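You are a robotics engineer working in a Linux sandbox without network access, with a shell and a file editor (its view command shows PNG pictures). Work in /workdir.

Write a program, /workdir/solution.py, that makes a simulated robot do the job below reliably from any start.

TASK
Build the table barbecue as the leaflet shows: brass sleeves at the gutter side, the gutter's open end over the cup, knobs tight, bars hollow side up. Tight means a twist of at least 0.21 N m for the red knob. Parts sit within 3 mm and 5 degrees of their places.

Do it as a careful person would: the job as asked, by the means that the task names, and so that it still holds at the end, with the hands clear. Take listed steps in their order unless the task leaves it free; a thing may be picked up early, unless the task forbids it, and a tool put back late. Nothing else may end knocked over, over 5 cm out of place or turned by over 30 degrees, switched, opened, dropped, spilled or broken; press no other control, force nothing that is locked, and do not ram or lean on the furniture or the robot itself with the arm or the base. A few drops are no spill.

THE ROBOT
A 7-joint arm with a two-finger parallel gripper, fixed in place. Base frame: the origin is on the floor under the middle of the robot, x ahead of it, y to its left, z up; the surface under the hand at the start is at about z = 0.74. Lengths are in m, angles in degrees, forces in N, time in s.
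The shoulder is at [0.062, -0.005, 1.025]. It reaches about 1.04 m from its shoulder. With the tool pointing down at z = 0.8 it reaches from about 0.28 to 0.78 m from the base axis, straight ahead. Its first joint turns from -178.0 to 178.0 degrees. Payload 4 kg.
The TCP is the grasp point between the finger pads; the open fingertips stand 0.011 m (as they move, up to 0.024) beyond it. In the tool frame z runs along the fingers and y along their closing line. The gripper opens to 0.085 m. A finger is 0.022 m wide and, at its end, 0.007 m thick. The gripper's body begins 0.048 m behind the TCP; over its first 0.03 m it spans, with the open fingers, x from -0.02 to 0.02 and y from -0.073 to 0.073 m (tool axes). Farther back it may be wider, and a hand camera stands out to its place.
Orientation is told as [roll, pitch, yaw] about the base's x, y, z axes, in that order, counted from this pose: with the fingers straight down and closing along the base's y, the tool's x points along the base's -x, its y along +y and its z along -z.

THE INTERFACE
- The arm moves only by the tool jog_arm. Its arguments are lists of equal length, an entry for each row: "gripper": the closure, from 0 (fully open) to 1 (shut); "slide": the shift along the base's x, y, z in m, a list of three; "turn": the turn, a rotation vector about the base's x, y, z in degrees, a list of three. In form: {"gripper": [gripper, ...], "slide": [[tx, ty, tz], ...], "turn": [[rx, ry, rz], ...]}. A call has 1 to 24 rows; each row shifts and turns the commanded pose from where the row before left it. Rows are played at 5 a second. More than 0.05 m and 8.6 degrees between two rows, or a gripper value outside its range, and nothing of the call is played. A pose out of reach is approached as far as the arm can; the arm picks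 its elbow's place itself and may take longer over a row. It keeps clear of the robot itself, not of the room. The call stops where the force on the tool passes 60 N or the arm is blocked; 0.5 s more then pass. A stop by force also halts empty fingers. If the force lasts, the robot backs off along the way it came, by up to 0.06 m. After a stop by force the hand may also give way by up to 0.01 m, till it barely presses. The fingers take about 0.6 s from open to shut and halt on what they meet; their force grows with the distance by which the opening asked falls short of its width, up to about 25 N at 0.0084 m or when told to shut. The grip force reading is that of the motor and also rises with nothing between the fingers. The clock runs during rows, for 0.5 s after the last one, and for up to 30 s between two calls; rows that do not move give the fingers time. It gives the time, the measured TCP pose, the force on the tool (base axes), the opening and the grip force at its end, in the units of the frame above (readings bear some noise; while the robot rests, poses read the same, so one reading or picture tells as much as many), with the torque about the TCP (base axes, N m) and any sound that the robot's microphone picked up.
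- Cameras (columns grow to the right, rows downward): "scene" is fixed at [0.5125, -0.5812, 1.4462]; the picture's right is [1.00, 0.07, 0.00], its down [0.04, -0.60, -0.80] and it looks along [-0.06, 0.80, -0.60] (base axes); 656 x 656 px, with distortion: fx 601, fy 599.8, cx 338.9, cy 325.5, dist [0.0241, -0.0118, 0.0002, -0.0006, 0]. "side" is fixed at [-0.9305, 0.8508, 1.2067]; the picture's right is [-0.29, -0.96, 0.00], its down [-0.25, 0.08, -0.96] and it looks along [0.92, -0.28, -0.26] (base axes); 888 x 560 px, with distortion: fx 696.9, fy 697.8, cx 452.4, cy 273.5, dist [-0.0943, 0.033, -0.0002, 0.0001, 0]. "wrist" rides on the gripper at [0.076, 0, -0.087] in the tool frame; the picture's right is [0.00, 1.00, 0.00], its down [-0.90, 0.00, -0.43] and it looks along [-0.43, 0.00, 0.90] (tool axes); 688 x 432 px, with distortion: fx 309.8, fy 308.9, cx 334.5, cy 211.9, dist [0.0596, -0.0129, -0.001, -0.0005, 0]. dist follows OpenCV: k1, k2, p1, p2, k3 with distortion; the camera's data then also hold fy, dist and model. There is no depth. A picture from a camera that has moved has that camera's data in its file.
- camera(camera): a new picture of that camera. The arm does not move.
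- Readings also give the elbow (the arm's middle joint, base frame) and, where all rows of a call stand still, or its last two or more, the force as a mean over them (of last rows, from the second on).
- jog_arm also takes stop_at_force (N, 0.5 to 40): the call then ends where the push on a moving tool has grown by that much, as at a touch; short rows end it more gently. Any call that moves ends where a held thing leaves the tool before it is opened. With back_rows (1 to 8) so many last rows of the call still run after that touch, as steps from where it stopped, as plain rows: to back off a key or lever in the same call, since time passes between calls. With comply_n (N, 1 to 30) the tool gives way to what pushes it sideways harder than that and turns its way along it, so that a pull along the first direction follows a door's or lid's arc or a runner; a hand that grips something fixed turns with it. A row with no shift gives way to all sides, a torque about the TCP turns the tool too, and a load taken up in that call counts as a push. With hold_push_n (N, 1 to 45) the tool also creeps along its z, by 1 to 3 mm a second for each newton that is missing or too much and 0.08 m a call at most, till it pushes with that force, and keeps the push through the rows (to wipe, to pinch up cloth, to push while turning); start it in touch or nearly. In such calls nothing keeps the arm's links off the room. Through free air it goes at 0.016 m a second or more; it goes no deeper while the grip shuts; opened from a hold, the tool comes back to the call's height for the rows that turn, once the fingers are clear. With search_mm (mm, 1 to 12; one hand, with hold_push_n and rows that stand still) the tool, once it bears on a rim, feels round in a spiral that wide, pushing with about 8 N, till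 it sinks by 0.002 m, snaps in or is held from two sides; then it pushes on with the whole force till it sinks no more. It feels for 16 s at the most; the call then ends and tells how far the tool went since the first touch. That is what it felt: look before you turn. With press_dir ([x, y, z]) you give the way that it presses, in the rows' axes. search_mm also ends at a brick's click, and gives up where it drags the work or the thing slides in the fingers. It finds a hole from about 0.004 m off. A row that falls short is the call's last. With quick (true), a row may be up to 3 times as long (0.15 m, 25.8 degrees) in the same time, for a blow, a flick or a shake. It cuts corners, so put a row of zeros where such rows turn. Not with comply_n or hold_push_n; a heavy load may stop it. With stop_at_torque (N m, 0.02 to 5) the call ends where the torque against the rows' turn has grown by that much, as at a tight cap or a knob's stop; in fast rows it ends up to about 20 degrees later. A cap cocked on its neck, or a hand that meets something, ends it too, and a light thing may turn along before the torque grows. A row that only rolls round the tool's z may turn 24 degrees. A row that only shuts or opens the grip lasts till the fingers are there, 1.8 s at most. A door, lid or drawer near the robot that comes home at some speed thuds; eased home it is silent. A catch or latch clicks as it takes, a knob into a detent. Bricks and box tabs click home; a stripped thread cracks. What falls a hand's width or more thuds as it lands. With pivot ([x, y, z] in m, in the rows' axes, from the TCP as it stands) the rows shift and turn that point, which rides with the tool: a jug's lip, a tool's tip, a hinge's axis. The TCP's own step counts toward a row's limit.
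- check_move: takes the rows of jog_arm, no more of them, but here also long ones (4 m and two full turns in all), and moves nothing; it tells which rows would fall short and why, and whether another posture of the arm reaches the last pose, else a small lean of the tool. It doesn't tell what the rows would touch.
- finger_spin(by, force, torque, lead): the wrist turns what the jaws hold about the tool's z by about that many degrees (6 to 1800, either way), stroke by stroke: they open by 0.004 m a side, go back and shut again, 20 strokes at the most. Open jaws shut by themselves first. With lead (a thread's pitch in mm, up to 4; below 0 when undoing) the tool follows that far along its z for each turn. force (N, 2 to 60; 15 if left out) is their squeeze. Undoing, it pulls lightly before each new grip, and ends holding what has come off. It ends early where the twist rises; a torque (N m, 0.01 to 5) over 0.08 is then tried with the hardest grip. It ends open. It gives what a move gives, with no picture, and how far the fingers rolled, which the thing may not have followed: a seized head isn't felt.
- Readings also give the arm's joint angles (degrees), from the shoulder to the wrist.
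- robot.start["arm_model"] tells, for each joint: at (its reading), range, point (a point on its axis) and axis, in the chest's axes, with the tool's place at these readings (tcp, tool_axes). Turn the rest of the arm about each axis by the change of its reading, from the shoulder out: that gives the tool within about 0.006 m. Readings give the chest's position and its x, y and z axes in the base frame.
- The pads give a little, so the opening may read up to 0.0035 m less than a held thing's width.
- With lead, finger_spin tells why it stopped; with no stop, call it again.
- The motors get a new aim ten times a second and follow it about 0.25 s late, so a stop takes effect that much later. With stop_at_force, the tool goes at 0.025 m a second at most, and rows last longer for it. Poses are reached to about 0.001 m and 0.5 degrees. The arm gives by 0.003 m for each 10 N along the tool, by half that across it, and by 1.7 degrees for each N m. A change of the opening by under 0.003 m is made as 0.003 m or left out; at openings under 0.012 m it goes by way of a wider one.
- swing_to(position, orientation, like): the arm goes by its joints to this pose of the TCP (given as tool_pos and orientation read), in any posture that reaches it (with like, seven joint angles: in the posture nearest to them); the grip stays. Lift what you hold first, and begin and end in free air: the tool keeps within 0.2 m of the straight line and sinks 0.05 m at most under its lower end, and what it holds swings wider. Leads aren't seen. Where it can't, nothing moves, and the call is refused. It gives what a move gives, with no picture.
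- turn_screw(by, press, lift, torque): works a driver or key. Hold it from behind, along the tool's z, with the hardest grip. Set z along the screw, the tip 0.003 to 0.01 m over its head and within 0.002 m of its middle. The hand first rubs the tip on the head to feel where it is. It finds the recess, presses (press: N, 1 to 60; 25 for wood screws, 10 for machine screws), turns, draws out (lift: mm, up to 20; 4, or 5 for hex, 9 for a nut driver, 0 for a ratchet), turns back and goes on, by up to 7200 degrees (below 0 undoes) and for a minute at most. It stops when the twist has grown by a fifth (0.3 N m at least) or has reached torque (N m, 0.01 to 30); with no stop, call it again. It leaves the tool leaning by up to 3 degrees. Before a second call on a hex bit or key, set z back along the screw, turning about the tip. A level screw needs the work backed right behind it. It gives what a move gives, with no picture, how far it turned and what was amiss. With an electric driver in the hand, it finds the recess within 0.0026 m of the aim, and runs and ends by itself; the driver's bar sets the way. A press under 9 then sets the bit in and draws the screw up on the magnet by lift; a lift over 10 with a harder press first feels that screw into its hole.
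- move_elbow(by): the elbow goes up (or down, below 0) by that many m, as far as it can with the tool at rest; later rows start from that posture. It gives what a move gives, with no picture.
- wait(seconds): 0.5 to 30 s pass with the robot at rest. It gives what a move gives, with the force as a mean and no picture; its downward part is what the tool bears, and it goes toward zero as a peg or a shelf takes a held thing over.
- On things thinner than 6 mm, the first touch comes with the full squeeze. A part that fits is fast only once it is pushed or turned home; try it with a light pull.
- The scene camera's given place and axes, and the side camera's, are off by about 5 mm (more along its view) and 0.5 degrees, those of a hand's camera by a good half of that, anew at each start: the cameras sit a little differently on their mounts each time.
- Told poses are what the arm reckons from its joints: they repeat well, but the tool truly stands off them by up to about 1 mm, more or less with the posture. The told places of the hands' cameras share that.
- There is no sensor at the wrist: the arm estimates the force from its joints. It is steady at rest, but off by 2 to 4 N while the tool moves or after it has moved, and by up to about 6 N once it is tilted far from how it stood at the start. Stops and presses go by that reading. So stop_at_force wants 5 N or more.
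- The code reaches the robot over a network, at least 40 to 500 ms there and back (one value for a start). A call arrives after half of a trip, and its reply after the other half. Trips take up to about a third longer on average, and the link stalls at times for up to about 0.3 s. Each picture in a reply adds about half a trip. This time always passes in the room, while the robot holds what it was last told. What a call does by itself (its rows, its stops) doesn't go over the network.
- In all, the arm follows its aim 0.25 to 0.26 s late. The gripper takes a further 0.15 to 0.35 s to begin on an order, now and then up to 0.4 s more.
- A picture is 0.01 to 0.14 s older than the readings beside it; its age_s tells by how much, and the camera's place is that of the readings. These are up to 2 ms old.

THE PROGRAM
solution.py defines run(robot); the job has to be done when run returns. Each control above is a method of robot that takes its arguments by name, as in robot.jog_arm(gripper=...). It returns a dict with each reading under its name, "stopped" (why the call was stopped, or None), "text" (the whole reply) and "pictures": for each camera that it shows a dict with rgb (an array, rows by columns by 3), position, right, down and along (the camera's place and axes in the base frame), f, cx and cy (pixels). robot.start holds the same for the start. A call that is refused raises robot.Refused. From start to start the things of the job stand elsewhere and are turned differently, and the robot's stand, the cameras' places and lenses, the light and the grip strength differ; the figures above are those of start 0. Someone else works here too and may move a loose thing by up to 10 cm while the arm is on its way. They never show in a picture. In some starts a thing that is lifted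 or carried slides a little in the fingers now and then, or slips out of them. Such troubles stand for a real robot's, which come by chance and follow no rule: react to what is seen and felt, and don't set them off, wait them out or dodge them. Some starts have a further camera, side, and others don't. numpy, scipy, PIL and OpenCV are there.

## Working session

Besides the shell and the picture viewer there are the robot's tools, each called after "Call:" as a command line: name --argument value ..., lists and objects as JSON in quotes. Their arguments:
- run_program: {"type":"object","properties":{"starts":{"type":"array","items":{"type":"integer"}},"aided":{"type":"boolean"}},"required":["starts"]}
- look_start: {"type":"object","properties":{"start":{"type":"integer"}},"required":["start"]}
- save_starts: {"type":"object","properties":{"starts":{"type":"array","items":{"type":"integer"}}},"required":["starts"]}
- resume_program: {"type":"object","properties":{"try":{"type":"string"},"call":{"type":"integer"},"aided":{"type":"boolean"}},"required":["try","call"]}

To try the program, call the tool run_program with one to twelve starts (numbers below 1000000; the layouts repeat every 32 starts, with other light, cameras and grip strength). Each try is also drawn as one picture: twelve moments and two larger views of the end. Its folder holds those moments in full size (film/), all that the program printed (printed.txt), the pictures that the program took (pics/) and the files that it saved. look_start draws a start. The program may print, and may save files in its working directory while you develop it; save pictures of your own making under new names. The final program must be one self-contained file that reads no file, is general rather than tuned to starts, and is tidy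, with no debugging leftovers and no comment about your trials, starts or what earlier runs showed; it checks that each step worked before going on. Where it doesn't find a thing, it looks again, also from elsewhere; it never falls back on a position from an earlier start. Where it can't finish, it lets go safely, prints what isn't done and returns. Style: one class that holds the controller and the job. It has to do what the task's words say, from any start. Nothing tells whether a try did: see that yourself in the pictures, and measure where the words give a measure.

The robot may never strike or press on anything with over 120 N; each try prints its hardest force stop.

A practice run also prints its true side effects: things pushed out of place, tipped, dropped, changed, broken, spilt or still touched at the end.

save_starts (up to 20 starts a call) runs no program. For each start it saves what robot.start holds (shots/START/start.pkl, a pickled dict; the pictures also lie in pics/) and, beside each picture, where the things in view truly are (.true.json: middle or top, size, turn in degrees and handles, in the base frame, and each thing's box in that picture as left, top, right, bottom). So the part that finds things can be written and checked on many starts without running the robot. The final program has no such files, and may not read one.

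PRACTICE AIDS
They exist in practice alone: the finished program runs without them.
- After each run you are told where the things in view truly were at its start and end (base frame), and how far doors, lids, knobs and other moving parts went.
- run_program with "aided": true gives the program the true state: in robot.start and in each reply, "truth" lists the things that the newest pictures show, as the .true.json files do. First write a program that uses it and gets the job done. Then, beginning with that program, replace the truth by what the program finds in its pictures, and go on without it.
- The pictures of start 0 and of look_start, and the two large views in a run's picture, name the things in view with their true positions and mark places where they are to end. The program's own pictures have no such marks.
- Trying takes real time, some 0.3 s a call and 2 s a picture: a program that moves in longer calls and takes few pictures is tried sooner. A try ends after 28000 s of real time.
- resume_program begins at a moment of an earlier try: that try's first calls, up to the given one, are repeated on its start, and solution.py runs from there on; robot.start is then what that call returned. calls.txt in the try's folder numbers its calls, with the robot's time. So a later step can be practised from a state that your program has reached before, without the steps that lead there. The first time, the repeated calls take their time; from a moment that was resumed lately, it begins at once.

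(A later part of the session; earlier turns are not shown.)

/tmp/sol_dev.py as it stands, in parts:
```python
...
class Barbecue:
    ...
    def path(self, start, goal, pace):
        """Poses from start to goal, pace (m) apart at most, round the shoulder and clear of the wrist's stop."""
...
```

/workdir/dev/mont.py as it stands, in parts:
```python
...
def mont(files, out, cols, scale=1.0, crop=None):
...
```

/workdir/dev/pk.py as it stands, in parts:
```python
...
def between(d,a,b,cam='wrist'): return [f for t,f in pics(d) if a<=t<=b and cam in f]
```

```bash
cd /workdir && awk '$1>=880 && $1<=1130' runs/022_start11/log.txt | cut -c1-160 | head -44; echo; awk '$1>=1490 && $1<=1590' runs/022_start11/log.txt | cut -c1-160 | head -24
```

```text
 885.6     stroke 100 w 26.0 [-1.4 0.0 -0.3 | 0.08 0.20 34.26] [-3.1, -0.1, -0.4] [0.15, 0.34, 0.15] fell short
 895.2     stroke 100 w 27.5 [-0.9 0.3 -0.3 | 0.33 -0.00 34.83] [-0.3, 2.7, 0.5] [-0.03, 0.26, 0.1] fell short
 903.6     stroke 34 w 27.5 [-0.5 -0.1 -0.7 | 0.08 0.20 73.96] [-1.8, -0.7, -1.0] [0.21, 0.19, 0.25] None
 909.5   knob 0.736 [0.9 0.7 2.4 | -0.04 0.02 0.00] ridge 24.9
 918.1     twist 0.14 0.070 [0.21 0.2  0.2 ] 17.975 20.600
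 924.0   knob 0.697 [1.1 0.7 2.6 | -0.04 0.03 0.00] ridge 3.7
 932.6     twist -0.15 0.200 [0.05 0.04 0.05] 16.375 21.200
 937.8   knob 0.708 [1.2 0.7 2.1 | -0.03 0.04 -0.00] ridge 3.0
 947.1     twist -0.03 0.250 [0.22 0.2  0.2 ] 16.000 19.700
 952.3   knob 0.693 [1.4 1.1 2.7 | -0.05 0.03 0.00] ridge 10.9
 960.9     twist -0.07 0.080 [0.01 0.01 0.01] 16.000 22.000
 967.0   knob 0.765 [1.3 0.7 2.0 | -0.03 0.04 -0.00] ridge 5.4
 976.1     twist -0.11 0.150 [0.04 0.04 0.03] 16.000 21.500
 982.1   knob 0.710 [1.5 0.5 1.7 | -0.02 0.04 -0.00] ridge 2.6
 990.6     twist 0.02 0.090 [0.09 0.11 0.09] 16.000 20.000
 996.8   knob 0.697 [1.1 0.6 0.9 | -0.01 0.04 -0.00] ridge 11.5
1005.1     twist -0.01 0.200 [0.19 0.16 0.15] 16.000 21.700
1011.0   knob 0.710 [1.1 0.7 1.7 | -0.03 0.02 0.00] ridge 2.7
1019.9     twist -0.02 0.090 [-0.02 -0.08  0.07] 16.000 21.700
1025.7   knob 0.758 [0.9 0.7 1.6 | -0.05 0.01 0.00] ridge 5.4
1034.2     twist 0.06 0.090 [ 0.15 -0.03  0.08] 16.000 22.100
1040.2   knob 0.713 [1.3 0.8 0.4 | -0.01 0.04 -0.00] ridge 21.7
1048.2     twist -0.06 0.300 [0.14 0.08 0.24] 16.000 21.500
1054.1   knob 0.717 [1.4 0.6 0.7 | -0.03 0.02 -0.00] ridge 19.8
1062.3     twist 0.21 0.130 [0.34 0.22 0.26] 16.000 21.700
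1068.3   knob 0.693 [1.2 0.6 0.6 | -0.02 0.04 -0.00] ridge 19.2
1076.4     twist 0.28 0.060 [0.34 0.21 0.16] 16.000 21.600
1082.3   knob 0.666 [1.2 0.8 0.2 | -0.02 0.02 -0.00] ridge 16.2
1090.5     twist 0.34 0.040 [0.15 0.36 0.38] 16.000 21.400
1097.2   knob 0.736 [1.5 0.9 2.1 | -0.05 0.03 0.00] ridge 17.7
1106.0     twist 0.16 0.190 [0.35 0.26 0.12] 16.000 22.200
1112.0   knob 0.674 [1.0 0.7 1.8 | -0.01 0.02 -0.00] ridge 18.0
1112.0   tight False
1115.1   base 0.822 371 [0.5 -0.1 0.2 | -0.00 0.00 0.01]
1115.1   placed 0.750 76 [-0.1 0.1 -0.0 | -0.10 -0.02 0.00] 
1115.1 DONE 10 True [  56.   71.   76.   22.   77.  -91. -111.]

1501.5     stroke 120 w 27.5 [-0.5 -0.3 0.8 | -0.15 -0.10 -21.83] [-1.1, -0.7, -0.9] [0.11, 0.09, -0.06] None
1512.3     stroke 74 w 28.1 [0.4 -0.5 0.1 | -0.00 0.20 24.30] [-1.1, 0.1, -0.4] [0.34, 0.33, 0.16] None
1518.5   knob 0.831 [1.5 -0.8 1.1 | 0.01 0.06 -0.00] ridge 29.3
1527.0     twist 0.19 0.040 [-0.05  0.23 -0.05] 18.425 21.700
1532.9   knob 0.805 [1.5 -0.7 0.4 | 0.01 0.05 -0.00] ridge 27.9
1542.0     twist 0.19 0.020 [0.21 0.1  0.09] 17.100 21.500
1548.0   knob 0.820 [1.2 -0.6 2.2 | 0.02 0.02 0.00] ridge 26.1
1557.1     twist 0.23 0.110 [0.34 0.07 0.26] 16.000 21.400
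1563.2   knob 0.790 [1.3 -0.4 0.4 | 0.00 0.02 0.00] ridge 24.6
1572.1     twist -0.02 0.250 [0.11 0.23 0.1 ] 16.000 21.400
1578.4   knob 0.845 [1.2 -0.6 1.3 | 0.01 0.02 0.00] ridge 24.1
1587.0     twist 0.09 0.110 [0.14 0.2  0.15] 16.000 21.700
```

```bash
cd /workdir && for d in 5 10 15 16 18 19; do echo == $d; grep -E "twist|tight" runs/022_start$d/log.txt | awk '{$1="";$2="";printf "%s |", $0} /True|False/{print ""}' | sed -e 's/  */ /g; s/00 |/ |/g' | cut -c1-420; done
```

```text
== 5
 0.30 0.020 [0.27 0.28 0.32] 18.950 23.1 | 0.27 0.030 [0.3 0.21 0.27] 17.975 25.4 | 0.31 -0.020 [0.26 0.29 0.28] 17.575 27.6 | True |
 0.31 -0.020 [0.29 0.15 0.11] 18.275 27.9 | 0.57 0.130 [-0.11 0.41 0.7 ] 18.500 26.3 | 0.59 0.000 [0. 0.22 0.59] 18.325 25.5 | True |
 0.65 -0.040 [0.09 0.44 0.61] 18.425 26.5 | 0.31 0.000 [0.31 0.17 0.16] 18.300 27.6 | 0.34 0.000 [0.13 0.34 0.1 ] 18.450 27.8 | True |
 0.43 -0.160 [0.27 0.25 0.15] 17.600 27.4 | 0.37 -0.010 [0.36 0.29 0.27] 17.700 28.2 | 0.40 -0.060 [0.34 0.21 0.26] 18.000 28.3 | True |
== 10
 0.10 0.100 [0.11 0.11 0.2 ] 19.400 33.3 | 0.32 -0.060 [-0.06 -0.01 0.26] 20.975 20.4 | 0.16 0.020 [0.16 0.1 0.18] 19.325 23.1 | 0.40 0.160 [-0.02 0.24 0.56] 18.350 32.0 | True |
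 0.51 -0.020 [-0.03 0.35 0.49] 19.675 25.3 | 0.32 -0.040 [0.21 0.28 0.22] 19.250 31.5 | 0.48 -0.060 [0.39 0.42 0.3 ] 20.375 25.3 | True |
 0.17 0.230 [0.02 0.4 0.24] 20.450 22.7 | 0.00 0.080 [ 0.08 0.01 -0.04] 19.375 32.9 | 0.37 -0.020 [-0.16 0.3 0.35] 20.850 21.6 | 0.32 0.170 [0.01 0.14 0.49] 19.500 23.2 | True |
 0.36 0.080 [0.44 0.37 0.35] 20.075 24.6 | 0.37 0.230 [0.54 0.6 0.56] 19.475 32.0 | True |
== 15
 0.45 -0.040 [0.41 0.1 0.24] 21.575 25.6 | 0.29 0.010 [0.3 0.25 0.15] 21.225 27.0 | True |
 0.73 -0.050 [0.68 0.43 0.53] 19.175 29.1 | 0.34 0.100 [0.29 0.36 0.44] 19.700 28.6 | True |
 0.37 -0.020 [0.35 0.3 0.23] 19.700 28.9 | 0.39 -0.030 [0.36 0. 0.14] 20.175 28.5 | True |
== 16
 0.34 -0.100 [0.24 0.15 0.17] 21.950 29.1 | -0.01 0.150 [0.02 0.14 0.12] 22.475 17.1 | 0.00 0.260 [0.26 0.26 0.26] 20.000 26.7 | -0.01 0.100 [0.04 0.09 0.09] 19.925 29.0 | 0.01 0.100 [0.09 0.11 0.11] 20.425 28.2 | -0.01 0.150 [0.1 0.14 0.11] 20.725 26.9 | -0.03 0.070 [ 0.04 -0.05 -0.07] 20.700 29.8 | 0.32 0.040 [0.36 0.2 0.15] 21.400 23.0 | 0.01 0.050 [-0.08 0.06 0.06] 20.400 28.3 | 0.46 -0.030 [0.43 0.19 0.26] 20.72
 0.52 0.070 [0.5 0.59 0.32] 18.975 30.2 | 0.52 0.000 [0.47 0.52 0.42] 19.775 29.7 | True |
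 0.27 0.080 [0.35 0.31 0.12] 22.050 21.0 | 0.50 -0.010 [0.49 0.36 0.31] 20.550 30.0 | True |
== 18
 0.28 0.050 [0.33 0.31 0.25] 18.875 26.4 | 0.31 0.350 [0.09 0.45 0.66] 18.725 23.0 | 0.29 0.120 [0.18 0.01 0.41] 17.725 26.0 | True |
 0.60 -0.170 [0.32 0.43 0.17] 19.425 26.8 | 0.36 -0.120 [-0.14 0.06 0.24] 19.375 24.1 | 0.30 -0.050 [-0.2 0.09 0.25] 18.650 24.5 | True |
 0.41 0.010 [0.41 0.42 0.41] 19.225 26.5 | 0.47 -0.090 [0.31 0.38 0.29] 19.100 27.5 | 0.42 -0.020 [0.19 0.23 0.4 ] 19.225 26.6 | True |
 0.43 -0.040 [0.36 0.33 0.39] 18.825 25.5 | 0.20 0.000 [0.2 0.14 0.08] 18.450 27.0 | 0.15 -0.010 [ 0.07 0.14 -0.02] 18.450 26.8 | 0.16 0.070 [0.23 0.16 0.16] 18.400 26.9 | 0.11 -0.030 [ 0.08 -0.04 0.06] 18.375 26.4 | 0.08 0.090 [0.13 0.14 0.17] 18.225 27.0 | False |
== 19
 0.58 -0.160 [0.42 0.25 0.37] 20.075 30.9 | 0.36 -0.050 [0.26 0.23 0.31] 21.050 29.7 | 0.32 0.040 [0.36 0.28 0.23] 21.725 20.6 | True |
 0.24 0.040 [0.28 0.2 0.26] 21.575 20.4 | 0.45 -0.020 [0.43 0.33 0.24] 19.925 31.2 | 0.17 0.020 [0.19 0.1 0.05] 20.975 27.9 | 0.17 -0.040 [ 0.09 0.13 -0.12] 21.200 27.4 | 0.19 0.020 [0.21 0.15 0.05] 21.300 27.7 | 0.04 -0.020 [ 0.02 0.01 -0.06] 21.475 19.6 | 0.35 -0.090 [0.26 0.21 0.13] 19.625 30.8 | False |
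 0.17 -0.140 [ 0. -0.17 0.03] 19.450 24.8 | 0.41 -0.090 [0.03 0.24 0.32] 18.900 25.2 | 0.47 0.040 [0.28 0.51 0.29] 18.450 31.0 | 0.45 -0.050 [0.4 0.22 0.18] 19.450 31.3 | 0.25 -0.040 [0.2 0.15 0.21] 20.525 30.5 | True |
 0.34 -0.060 [-0.15 0.11 0.28] 19.125 26.6 | 0.43 0.010 [-0.06 0.3 0.44] 19.025 25.6 | True |
```

```bash
cd /workdir && awk '$1>=677 && $1<=767' runs/022_start16/log.txt | cut -c1-170 | head -44; echo; awk '$1>=1330 && $1<=1349' runs/022_start15/log.txt | cut -c1-170 | head -20; cat dev/mont.py | head -30; cat dev/pk.py
```

```text
 677.6   base 0.580 961 [0.1 0.8 0.5 | 0.00 0.00 0.04]
 677.6   placed 0.853 365 [0.1 -0.3 -0.2 | -0.18 -0.28 0.07] 59.106
 677.6 DONE 9 True [ 31.  52. -13.  51. -15.  80.  99.]
 677.6 STEP knob [-135.0 80.0 98.0 | 0.00 0.00 152.68] pitch 35 roll 0 cost 1.526 from [-32.1 -242.7 0.0 | 0.00 -0.00 0.00]
 682.6   recheck 0.877 73 [0.1 0.7 -0.0 | 0.00 -0.00 -0.00] 0.000
 685.4   recheck 0.883 60 [-0.5 0.7 0.0 | 0.00 -0.00 0.00] 0.000
 693.0   down -0.215 [0.2 0.2 0.4 | -0.18 -0.30 0.26] [1.0, 0.2, -2.9]
 694.3   shut 26.200 27.400 [0.5, 0.6, -2.6]
 694.3   recheck 0.755 49 [0.4 -0.0 -0.0 | -0.00 0.00 -0.00] 0.000
 696.2   lifted None 26.200 [2.4, 1.0, -0.5] [0.03, 0.16, -0.07]
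 705.7   held 0.879 58 [-3.1 -1.3 -1.3 | -3.84 5.25 -0.17] px 3.675 
 705.7   base 0.497 36 [-0.3 -0.2 0.0 | 0.00 -0.00 0.00]
 711.0   held 0.778 59 [0.0 0.0 -0.6 | -0.02 0.01 0.00] px 0.153 
 711.0   base 0.833 42 [-0.7 -0.7 0.0 | 0.00 -0.00 0.01]
 716.3   over [0.8 -0.7 14.5 | 0.05 -0.35 0.03] [0.6, 0.1, 0.0]
 717.8   set 0.487 [0.8 -0.7 8.6 | -0.03 -0.44 -0.04] [-0.1, -1.2, 4.7] None
 722.0   first stroke 100.000 [-0.0 0.0 8.2 | 0.20 -0.36 52.55] [0.7, -4.1, 6.2] None
 727.0   base 0.740 700 [0.1 0.1 0.4 | -0.00 -0.00 0.00]
 727.0   placed 0.333 75 [0.1 0.7 -0.0 | -0.07 -0.02 -0.00] 
 739.8 NOTE follow 0.678 [-0.0 -0.5 -0.0 | 0.00 -0.00 0.16]
 739.8   base 0.750 2003 [-0.1 0.5 0.3 | -0.01 -0.00 -0.01]
 739.8   placed 0.109 319 [0.2 -0.8 -0.0 | 0.20 -0.13 -0.00] 
 752.5 NOTE follow 0.730 [0.1 0.6 0.0 | -0.00 -0.00 -0.04]
 752.5 NOTE askew ['0.22/287', '0.21/331', '0.23/290']
 752.5     fallen knob ['0.35 0.00', '0.41 0.26', '0.52 0.74', '0.37 0.01']
 752.5     knob 0.460 0.518 503 [-215.2 138.4 13.6 | -173.15 90.00 0.00]
 752.5 rescan {}
 752.5 NOTE misfit inf
 752.5 NOTE truth []
 766.7 NOTE straightened [ 67.  66.  66.  20. -62.  92. -50.] [ 56.  13.  -3.  88.   1.  80. -51.] None
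 766.7 STEP knob [-135.0 80.0 98.0 | 0.00 0.00 152.68] pitch 35 roll 0 cost 1.525 from [-109.8 -263.0 0.0 | 0.00 0.00 0.00]

1333.7 NOTE dropped 10 29 [-143.2 -201.0 44.8 
1333.7 FAILED 34.800 None held at [-176.5 -189.8 44.0 | 0.00 0.10 143.36]
1337.8 NOTE truth []
1348.8 NOTE askew ['0.35/271', '0.32/291', '0.21/271']
1348.8     bar 0.795 0.908 2394 [-267.7 -139.8 0.0 | -0.00 -0.00 90.14]
1348.8     bar 0.791 0.916 2438 [-214.8 -166.1 0.0 | -0.00 -0.00 93.60]
1348.8     bar 0.311 0.325 2383 [-239.1 -167.8 0.0 | -0.00 0.00 107.61]
1348.8     bar 0.276 0.239 2600 [-286.7 -210.9 -0.0 | 0.00 0.00 79.73]
1348.8     bar 0.264 0.165 2330 [-40.6 -318.8 -0.0 | -0.00 0.00 0.21]
1348.8     bar 0.261 0.095 2239 [-178.6 -87.5 0.0 | 0.00 0.00 154.96]
1348.8     bar 0.246 0.073 2208 [-271.8 -308.0 -0.0 | 0.00 0.00 -0.44]
1348.8     knob 0.496 0.682 308 [-139.0 -204.1 0.0 | 0.00 0.00 0.00]
1348.8 rescan {}
1348.8 STEP knob [-135.0 -80.0 88.0 | 0.00 0.00 -163.15] pitch 10 roll 0 cost 0.000 from [-139.0 -204.1 0.0 | 0.00 0.00 0.00]
import cv2, sys, numpy as np
def mont(files, out, cols, scale=1.0, crop=None):
    ims=[]
    for f in files:
        im=cv2.imread(f) if isinstance(f,str) else f
        if crop: im=im[crop[1]:crop[3],crop[0]:crop[2]]
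        im=cv2.resize(im,None,fx=scale,fy=scale,interpolation=cv2.INTER_AREA if scale<1 else cv2.INTER_CUBIC)
        ims.append(im)
    h=max(i.shape[0] for i in ims); w=max(i.shape[1] for i in ims)
    rows=(len(ims)+cols-1)//cols
    M=np.zeros((rows*h,cols*w,3),np.uint8)
    for k,i in enumerate(ims):
        M[(k//cols)*h:(k//cols)*h+i.shape[0],(k%cols)*w:(k%cols)*w+i.shape[1]]=i
    cv2.imwrite(out,M)
import glob,re,os
def pics(d):
    """(time, file) of the pictures of camera calls"""
    cams=[float(l.split()[1]) for l in open('/workdir/runs/%s/calls.txt'%d) if l.split()[-1]=='camera']
    fs=sorted((f for f in glob.glob('/workdir/runs/%s/pics/*.png'%d) if not os.path.basename(f).startswith('000_')),key=lambda f:int(os.path.basename(f).split('_')[0]))
    assert len(cams)==len(fs),(len(cams),len(fs))
    return list(zip(cams,fs))
def between(d,a,b,cam='wrist'): return [f for t,f in pics(d) if a<=t<=b and cam in f]
```

```bash
cd /workdir && python -c "
import sys; sys.path.insert(0,'dev')
from pk import *; from mont import *
fs=between('022_start16',693,728); print(fs)
mont(fs,'v/a.png',2,0.8)
"; awk '$1>=961 && $1<=994' runs/022_start15/log.txt | cut -c1-170 | grep -v -E " bar " | head -24;  awk '$1>=1600 && $1<=1680' runs/022_start15/log.txt | cut -c1-170 | grep -v -E " bar " | head -24
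```

```text
['/workdir/runs/022_start16/pics/446_wrist.png', '/workdir/runs/022_start16/pics/450_wrist.png', '/workdir/runs/022_start16/pics/455_wrist.png', '/workdir/runs/022_start16/pics/466_wrist.png']
 961.1 NOTE straightened [ 33.  73. -56.  22.   9.  84.  78.] [54. 13. -5. 88.  1. 80. 77.] None
 961.1 STEP knob [135.0 80.0 98.0 | 0.00 0.00 142.66] pitch 20 roll 0 cost 0.966 from [210.3 29.0 0.0 | -0.00 -0.00 0.00]
 966.4   recheck 0.811 74 [0.8 -0.6 -0.0 | -0.00 0.00 -0.00] 0.000
 968.4   recheck 0.648 87 [-0.0 0.5 0.0 | -0.00 -0.00 -0.00] 0.000
 972.3   down -0.213 [-0.1 -0.7 0.2 | 0.15 -0.10 0.13] [-0.1, -1.9, 0.1]
 973.6   shut 27.300 28.700 [-0.1, -1.9, 0.3]
 973.6   recheck 0.665 86 [0.4 0.0 0.0 | -0.00 0.00 -0.00] 0.000
 975.2   lifted None 27.300 [-0.3, -0.7, 0.6] [0.01, -0.06, 0.11]
 978.0 NOTE dropped 5 12 [183.2 70.1 131.1 | 
 978.0 FAILED 35.100 None held at [153.8 79.2 131.4 | 0.28 0.30 143.56]
 982.3 NOTE truth []
 993.6 NOTE follow 0.710 [0.3 -0.3 0.0 | -0.00 0.00 0.09]
 993.6 NOTE askew ['0.25/380', '0.23/335', '0.26/297']
 993.6     fallen knob ['0.39 0.00', '0.33 0.00', '0.34 0.01', '0.32 0.34']
 993.6     knob 0.361 0.391 162 [161.9 64.0 -0.0 | -0.00 0.00 -0.00]
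 993.6 rescan {}
 993.6 STEP knob [135.0 80.0 98.0 | 0.00 0.00 142.66] pitch 20 roll 0 cost 0.929 from [86.2 -259.2 0.0 | 0.00 0.00 0.00]
1606.8   knob 0.631 [-0.3 -0.2 -0.4 | -0.03 0.01 0.00] ridge 15.8
1618.7     twist 0.39 -0.030 [0.36 0.   0.14] 20.175 28.500
1625.6   knob 0.628 [-0.1 -0.3 -0.5 | 0.02 -0.00 0.00] ridge 13.7
1625.6   tight True
1629.2   base 0.696 1131 [-0.4 -0.0 -0.7 | -0.01 -0.01 0.01]
1629.2   placed 0.666 129 [0.5 -0.7 -0.0 | 0.50 0.28 0.00] 
1629.2 DONE 12 True [ 53.  46. -21.  56.  15.  80.  81.]
1629.2 NO PLAN knob
1667.5     fallen knob ['0.36 0.05', '0.34 0.37', '0.41 0.56', '0.38 0.04']
1667.5     knob 0.156 0.412 461 [172.3 61.9 13.6 | -169.06 90.00 0.00]
1667.5 rescan {'knob': 1}
```

View /workdir/v/a.png

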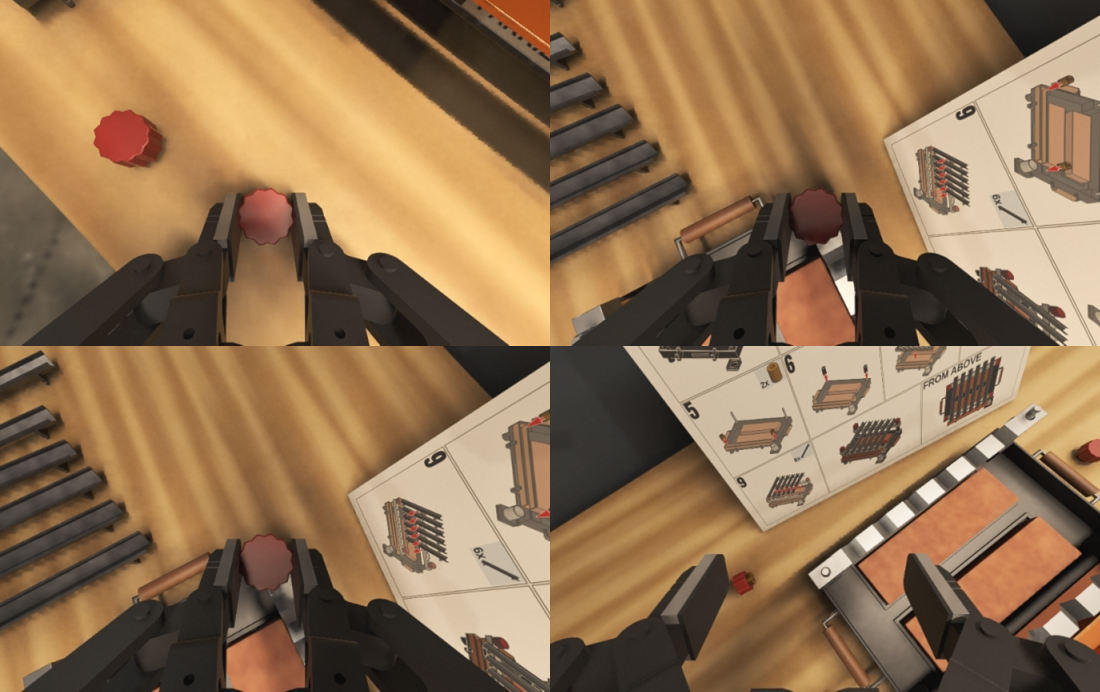

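```bash
cd /workdir && for d in runs/01[0-9]_* runs/022_*; do [ -f $d/log.txt ] && awk -v d=$(basename $d) '/STEP/{k=$3" "$4; t0=$1} /lifted/{tl=$1} /FAILED/ && (/left the tool/ || ($3<14)) {printf "%s %s t=%s dt=%.1f %s\n", d,k,$1,$1-tl,substr($0,index($0,"held at"),42); f=1; next} f&&/truth/{print "      ",substr($0,13,110); f=0}' $d/log.txt; done | cut -c1-150; awk '$1>=1841 && $1<=1860' runs/022_start10/log.txt | cut -c1-200
```

```text
016_start4 rail [-0.0 t=432.1 dt=2.6  432.1 FAILED 6.400 stopped in row 6: the 
016_start6 bar [20.0 t=1961.0 dt=0.0 1961.0 FAILED 12.400 stopped in row 3: the
018_start7 bar [20.0 t=1805.4 dt=0.0 held at [-311.6 -153.3 40.6 | -0.09 -0.00 
       truth []
019_start34 brass sleeve t=250.6 dt=31.3 held at [-63.3 -286.0 -0.0 | 0.20 -0.10 10
       truth [[-103, -207, 11, 0]]
019_start61 brick [0.0 t=78.7 dt=2.2 held at [218.9 -149.6 116.2 | -0.09 -0.00 
       truth [[248, -171, 11, 0]]
019_start61 knob [135.0 t=1450.4 dt=2.1 held at [57.5 -211.9 78.7 | 0.30 -0.10 -17
       truth []
019_start63 bar [60.0 t=2295.5 dt=2.6 held at [-259.5 -69.7 94.0 | 0.00 -0.30 89
       truth [[-285, -83, 11, 0]]
019_start70 knob [-135.0 t=488.8 dt=1.7 held at [-123.0 -162.4 97.5 | 0.10 -0.10 1
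       truth []
022_start10 black sleeve t=323.4 dt=4.8 held at [-124.5 -166.4 83.2 | -0.00 15.10 
       truth [[-115, -170, 16, 180]]
022_start10 bar [-20.0 t=1858.5 dt=3.1 held at [-213.1 -108.2 108.6 | 0.19 -0.10 
       truth [[-241, -110, 12, 89], [-263, -143, 11, 0]]
022_start10 bar [20.0 t=2080.8 dt=4.2 held at [-398.4 -9.0 21.2 | 0.09 -0.70 89.
       truth [[-242, -112, 12, 89], [-264, -145, 11, 0], [-450, -26, 11, 0]]
1841.7   base 0.712 637 [0.0 -0.4 -0.0 | -0.00 0.00 0.03]
1841.7   placed 0.945 938 [1.1 -0.1 -0.6 | 0.25 0.25 -0.15] 8.414
1841.7 DONE 15 True [ 44.  36. -11.  80.  13.  42. -15.]
1841.7 STEP bar [-20.0 0.0 79.3 | 0.00 -3.58 90.00] pitch 20 roll 0 cost 0.643 from [-213.2 -108.9 0.0 | -0.00 0.00 90.96]
1845.6   recheck 0.969 948 [0.0 -0.0 -0.0 | -0.00 -0.00 -0.00] 16.486
1847.8   recheck 0.943 778 [-0.2 -0.5 0.0 | -0.00 -0.00 0.04] 0.000
1853.2   down -0.135 [-0.1 -0.1 0.1 | 0.07 -0.20 0.07] [-1.1, 0.9, 0.9]
1854.4   shut 24.100 36.900 [-1.1, 0.9, 0.8]
1855.4   lifted None 24.100 [-1.5, -0.6, -0.5] [0.03, -0.33, 0.02]
1858.5 NOTE travel stopped in row 4: the held thing left the tool; the commande [ 67.  34.  -4.  95.  18.  34. -38.]
1858.5 FAILED 12.500 stopped in row 4: the held thing left the tool; the commanded pose is now the measured one held at [-213.1 -108.2 108.6 | 0.19 -0.10 91.09]
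```

```bash
cd /workdir && ls dev; cat dev/resume.py dev/x9.py dev/ed.py; grep -l "choose" dev/*.py
```

```text
a1.py
arm0.py
bars.py
bp.py
build.py
c1.py
c2.py
c3.py
c4.py
cond.py
e1.py
ed.py
g1.py
g2.py
g3.py
geo.py
grade.py
h1.py
h2.py
k1.py
k2.py
k3.py
k4.py
k5.py
k6.py
k7.py
k8.py
k9.py
leaf.py
mk.py
mont.py
p1.py
p2.py
pfit.py
pk.py
reach.py
resume.py
t1.py
t2.py
t3.py
t4.py
t5.py
t6.py
tab.py
vis.py
x1.py
x10.py
x11.py
x12.py
x2.py
x3.py
x4.py
x5.py
x6.py
x7.py
x8.py
x9.py
def resumed(robot, state, start, closure=0.0):
    import pickle
    class P:
        def __getattr__(s, k): return getattr(robot, k)
    p = P(); p.start = pickle.load(open('/workdir/shots/%d/start.pkl' % (start % 32), 'rb'))
    b = Barbecue(p)
    b.__dict__.update(pickle.load(open(state, 'rb')))
    b.closure = closure
    b.aim = None
    b.note(robot.wait(seconds=0.5))
    return b
def dump(b, name):
    import pickle
    pickle.dump(dict(base=b.base,leaflet=b.leaflet,table=b.table,parts=b.parts,mount_error=b.mount_error,wood=b.wood,mount=b.mount,held=b.held,bias=b.bias,sightings=b.sightings),open(name,'wb'))
import warnings; warnings.simplefilter("ignore")

class Dev(Barbecue):
    NAMES={'firebrick':'brick','fat cup':'cup','fat gutter':'gutter','notched rail':'rail','short brass sleeve':'brass sleeve','long black sleeve':'black sleeve','grill bar':'bar'}
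    def truths(self):
        d={}
        for cam in ('scene','wrist'):
            for t in self.robot.camera(camera=cam).get('truth') or []:
                d[t['name'],tuple(t['centre'])]=t
        return list(d.values())
    def tell(self,kind):
        if 'truth' not in self.robot.start: return
        B=np.linalg.inv(self.base.pose)
        self.log('NOTE truth',[(self.apply(B,t['centre'])/MM).round().astype(int).tolist()+[t['tilt']] for t in self.truths() if self.NAMES.get(t['name'],'knob')==kind and not any(p.kind==kind and np.linalg.norm(p.pose[:2,3]-t['centre'][:2])<0.003 and not t['tilt']>6 for p in self.parts)])
    def after(self,step,done):
        k=step.number-1
        self.log('DONE',k,done,np.round(self.state['joint angles'])); dump(self,'state%d.pkl'%k)
    def grade(self):
        if 'truth' not in self.robot.start or self.base is None: return
        import json
        T=self.truths(); json.dump(dict(truth=T,base=self.base.pose.tolist()),open('end.json','w'))

def run(robot):
    b=Dev(robot)
    try: b.run()
    except Exception:
        import traceback; b.log('NOTE CRASH',traceback.format_exc()); print(traceback.format_exc()[-600:])
    b.grade()
def sub(f,a,b):
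    s=open('/workdir/src/'+f).read(); assert s.count(a)==1,(f,a,s.count(a)); open('/workdir/src/'+f,'w').write(s.replace(a,b))
```

```bash
cd /workdir && cp -r src src_v22 && cat dev/p2.py | head -40; cat dev/k9.py | head -30; cat dev/vis.py | head -40
```

```text
from p1 import *
for s in (3,17,27,9):
    b=world(s)
    for step in b.steps()[:8]:
        L=[p for p in b.parts if p.kind==step.kind and p.place is None]
        if L: L[0].place=step; L[0].pose=b.base.pose@step.local
    print(s,'shoulder in base',(b.apply(np.linalg.inv(b.base.pose),b.shoulder)/MM).round())
    for p in b.parts:
        if p.kind=='rail':
            print('  ',b.show(p.pose),'r %.3f'%np.linalg.norm((p.pose[:3,3]-b.shoulder)[:2]))
            for T in b.turnings('rail',p.pose):
                print('     ',[ '%.3f/%d'%(b.stretch(T@b.grip_pose('rail',a*DEG)),b.wrist_turn(T@b.grip_pose('rail',a*DEG))/DEG) for a in (0,15,30,45,60)])
from vis import *
import pickle
st=pickle.load(open('/workdir/runs/011_start1/state9.pkl','rb'))
b=bare(); b.__dict__.update(st)
fs=sorted(glob.glob('/workdir/runs/014_start1/pics/*wrist.png'))
T=b.pose([0.4202, 0.5419, 0.87],turn=Rot.from_euler('xyz',[-0.3, 0.1, -95.3],degrees=True).as_matrix()@S.FINGERS_DOWN)
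for f in fs[9:11]:
    v=wv(b,f); print(b.show(v.told,T))
print(open(fs[10][:-3]+'json').read())
for s in range(8):
    d=pickle.load(open('/workdir/shots/%d/start.pkl'%s,'rb'))
    T=b.pose(d['tool_pos'],turn=Rot.from_euler('xyz',d['orientation'],degrees=True).as_matrix()@S.FINGERS_DOWN)
    print(s,b.show(b.view_of(d['pictures']['wrist']).told,T),d['tool_pos'],d['orientation'],d['pictures']['wrist']['position'])
import sys; sys.path.insert(0,'/workdir/dev')
from geo import *
from mont import mont
import build
S=build.module(); MM=1e-3; DEG=np.pi/180
def bare():
    b=S.Barbecue.__new__(S.Barbecue); b.hands={}; b.wood={}; b.base=b.leaflet=b.table=None; b.parts=[]; b.log=lambda *w: print(*['%.2f'%x if isinstance(x,(float,np.floating)) else x for x in w]); b.mount_error=np.eye(4)
    c,s=0.90255,0.43058
    b.mount=b.pose([0.0756,0.0005,-0.0865],turn=np.array([[0,1,0],[-c,0,-s],[-s,0,c]]).T)
    b.make_shapes(); return b
def wv(b,path,width=0.085): 
    v=b.view_of(load(path),width if 'wrist' in path else None); v.path=path; return v
def draw(b,v,items,scale=2,crop=None,others=(),rot=True):
    im=cv2.resize(cv2.imread(v.path),None,fx=scale,fy=scale,interpolation=cv2.INTER_CUBIC)
    im=(255*(im/255.)**0.8).astype(np.uint8)
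    for shape,T in items:
        e=b.match_edges(b.visible_edges(v,shape,T,others),1.5)
        for uv,w,o in zip(e.uv,e.weight,e.offset):
            col=(0,255,0) if w>0.3 and abs(o)<1 else (255,0,255)
            cv2.circle(im,tuple(np.round(((uv+.5)*scale-.5)*16).astype(int).tolist()),14,col,-1,cv2.LINE_AA,4)
    if crop is not None: im=im[int(crop[1]*scale):int(crop[3]*scale),int(crop[0]*scale):int(crop[2]*scale)]
    return cv2.rotate(im,cv2.ROTATE_180) if rot and v.tool is not None else im
def lines_report(b,shape,T,views,reach=3,others=(),minn=8):
    acc={}
    for v in views:
        e=b.match_edges(b.visible_edges(v,shape,T,others),reach)
        if not len(e.uv): continue
        sl=b.edge_slopes(e,b.apply(T,e.local))@T[:3,:3]
        for i in np.unique(e.lines):
            k=(e.lines==i)&(e.weight>0.3)
            if k.any(): acc.setdefault(i,[]).append((sl[k],e.offset[k],e.weight[k]))
    for i,L in sorted(acc.items()):
        if i<0: continue
        J,r,w=[np.concatenate(x) for x in zip(*L)]
        if len(r)<minn: continue
        p=shape.points[shape.lines==i]; t=shape.tangents[shape.lines==i]; J=J*MM
        ring=np.abs(t@t[0]).min()<0.9
        x=np.zeros(3)
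        for it in range(10):
            ww=w/(1+((r-J@x)/0.6)**2); x=np.linalg.solve(J.T@(J*ww[:,None])+np.eye(3)*0.5,J.T@(ww*r))
```

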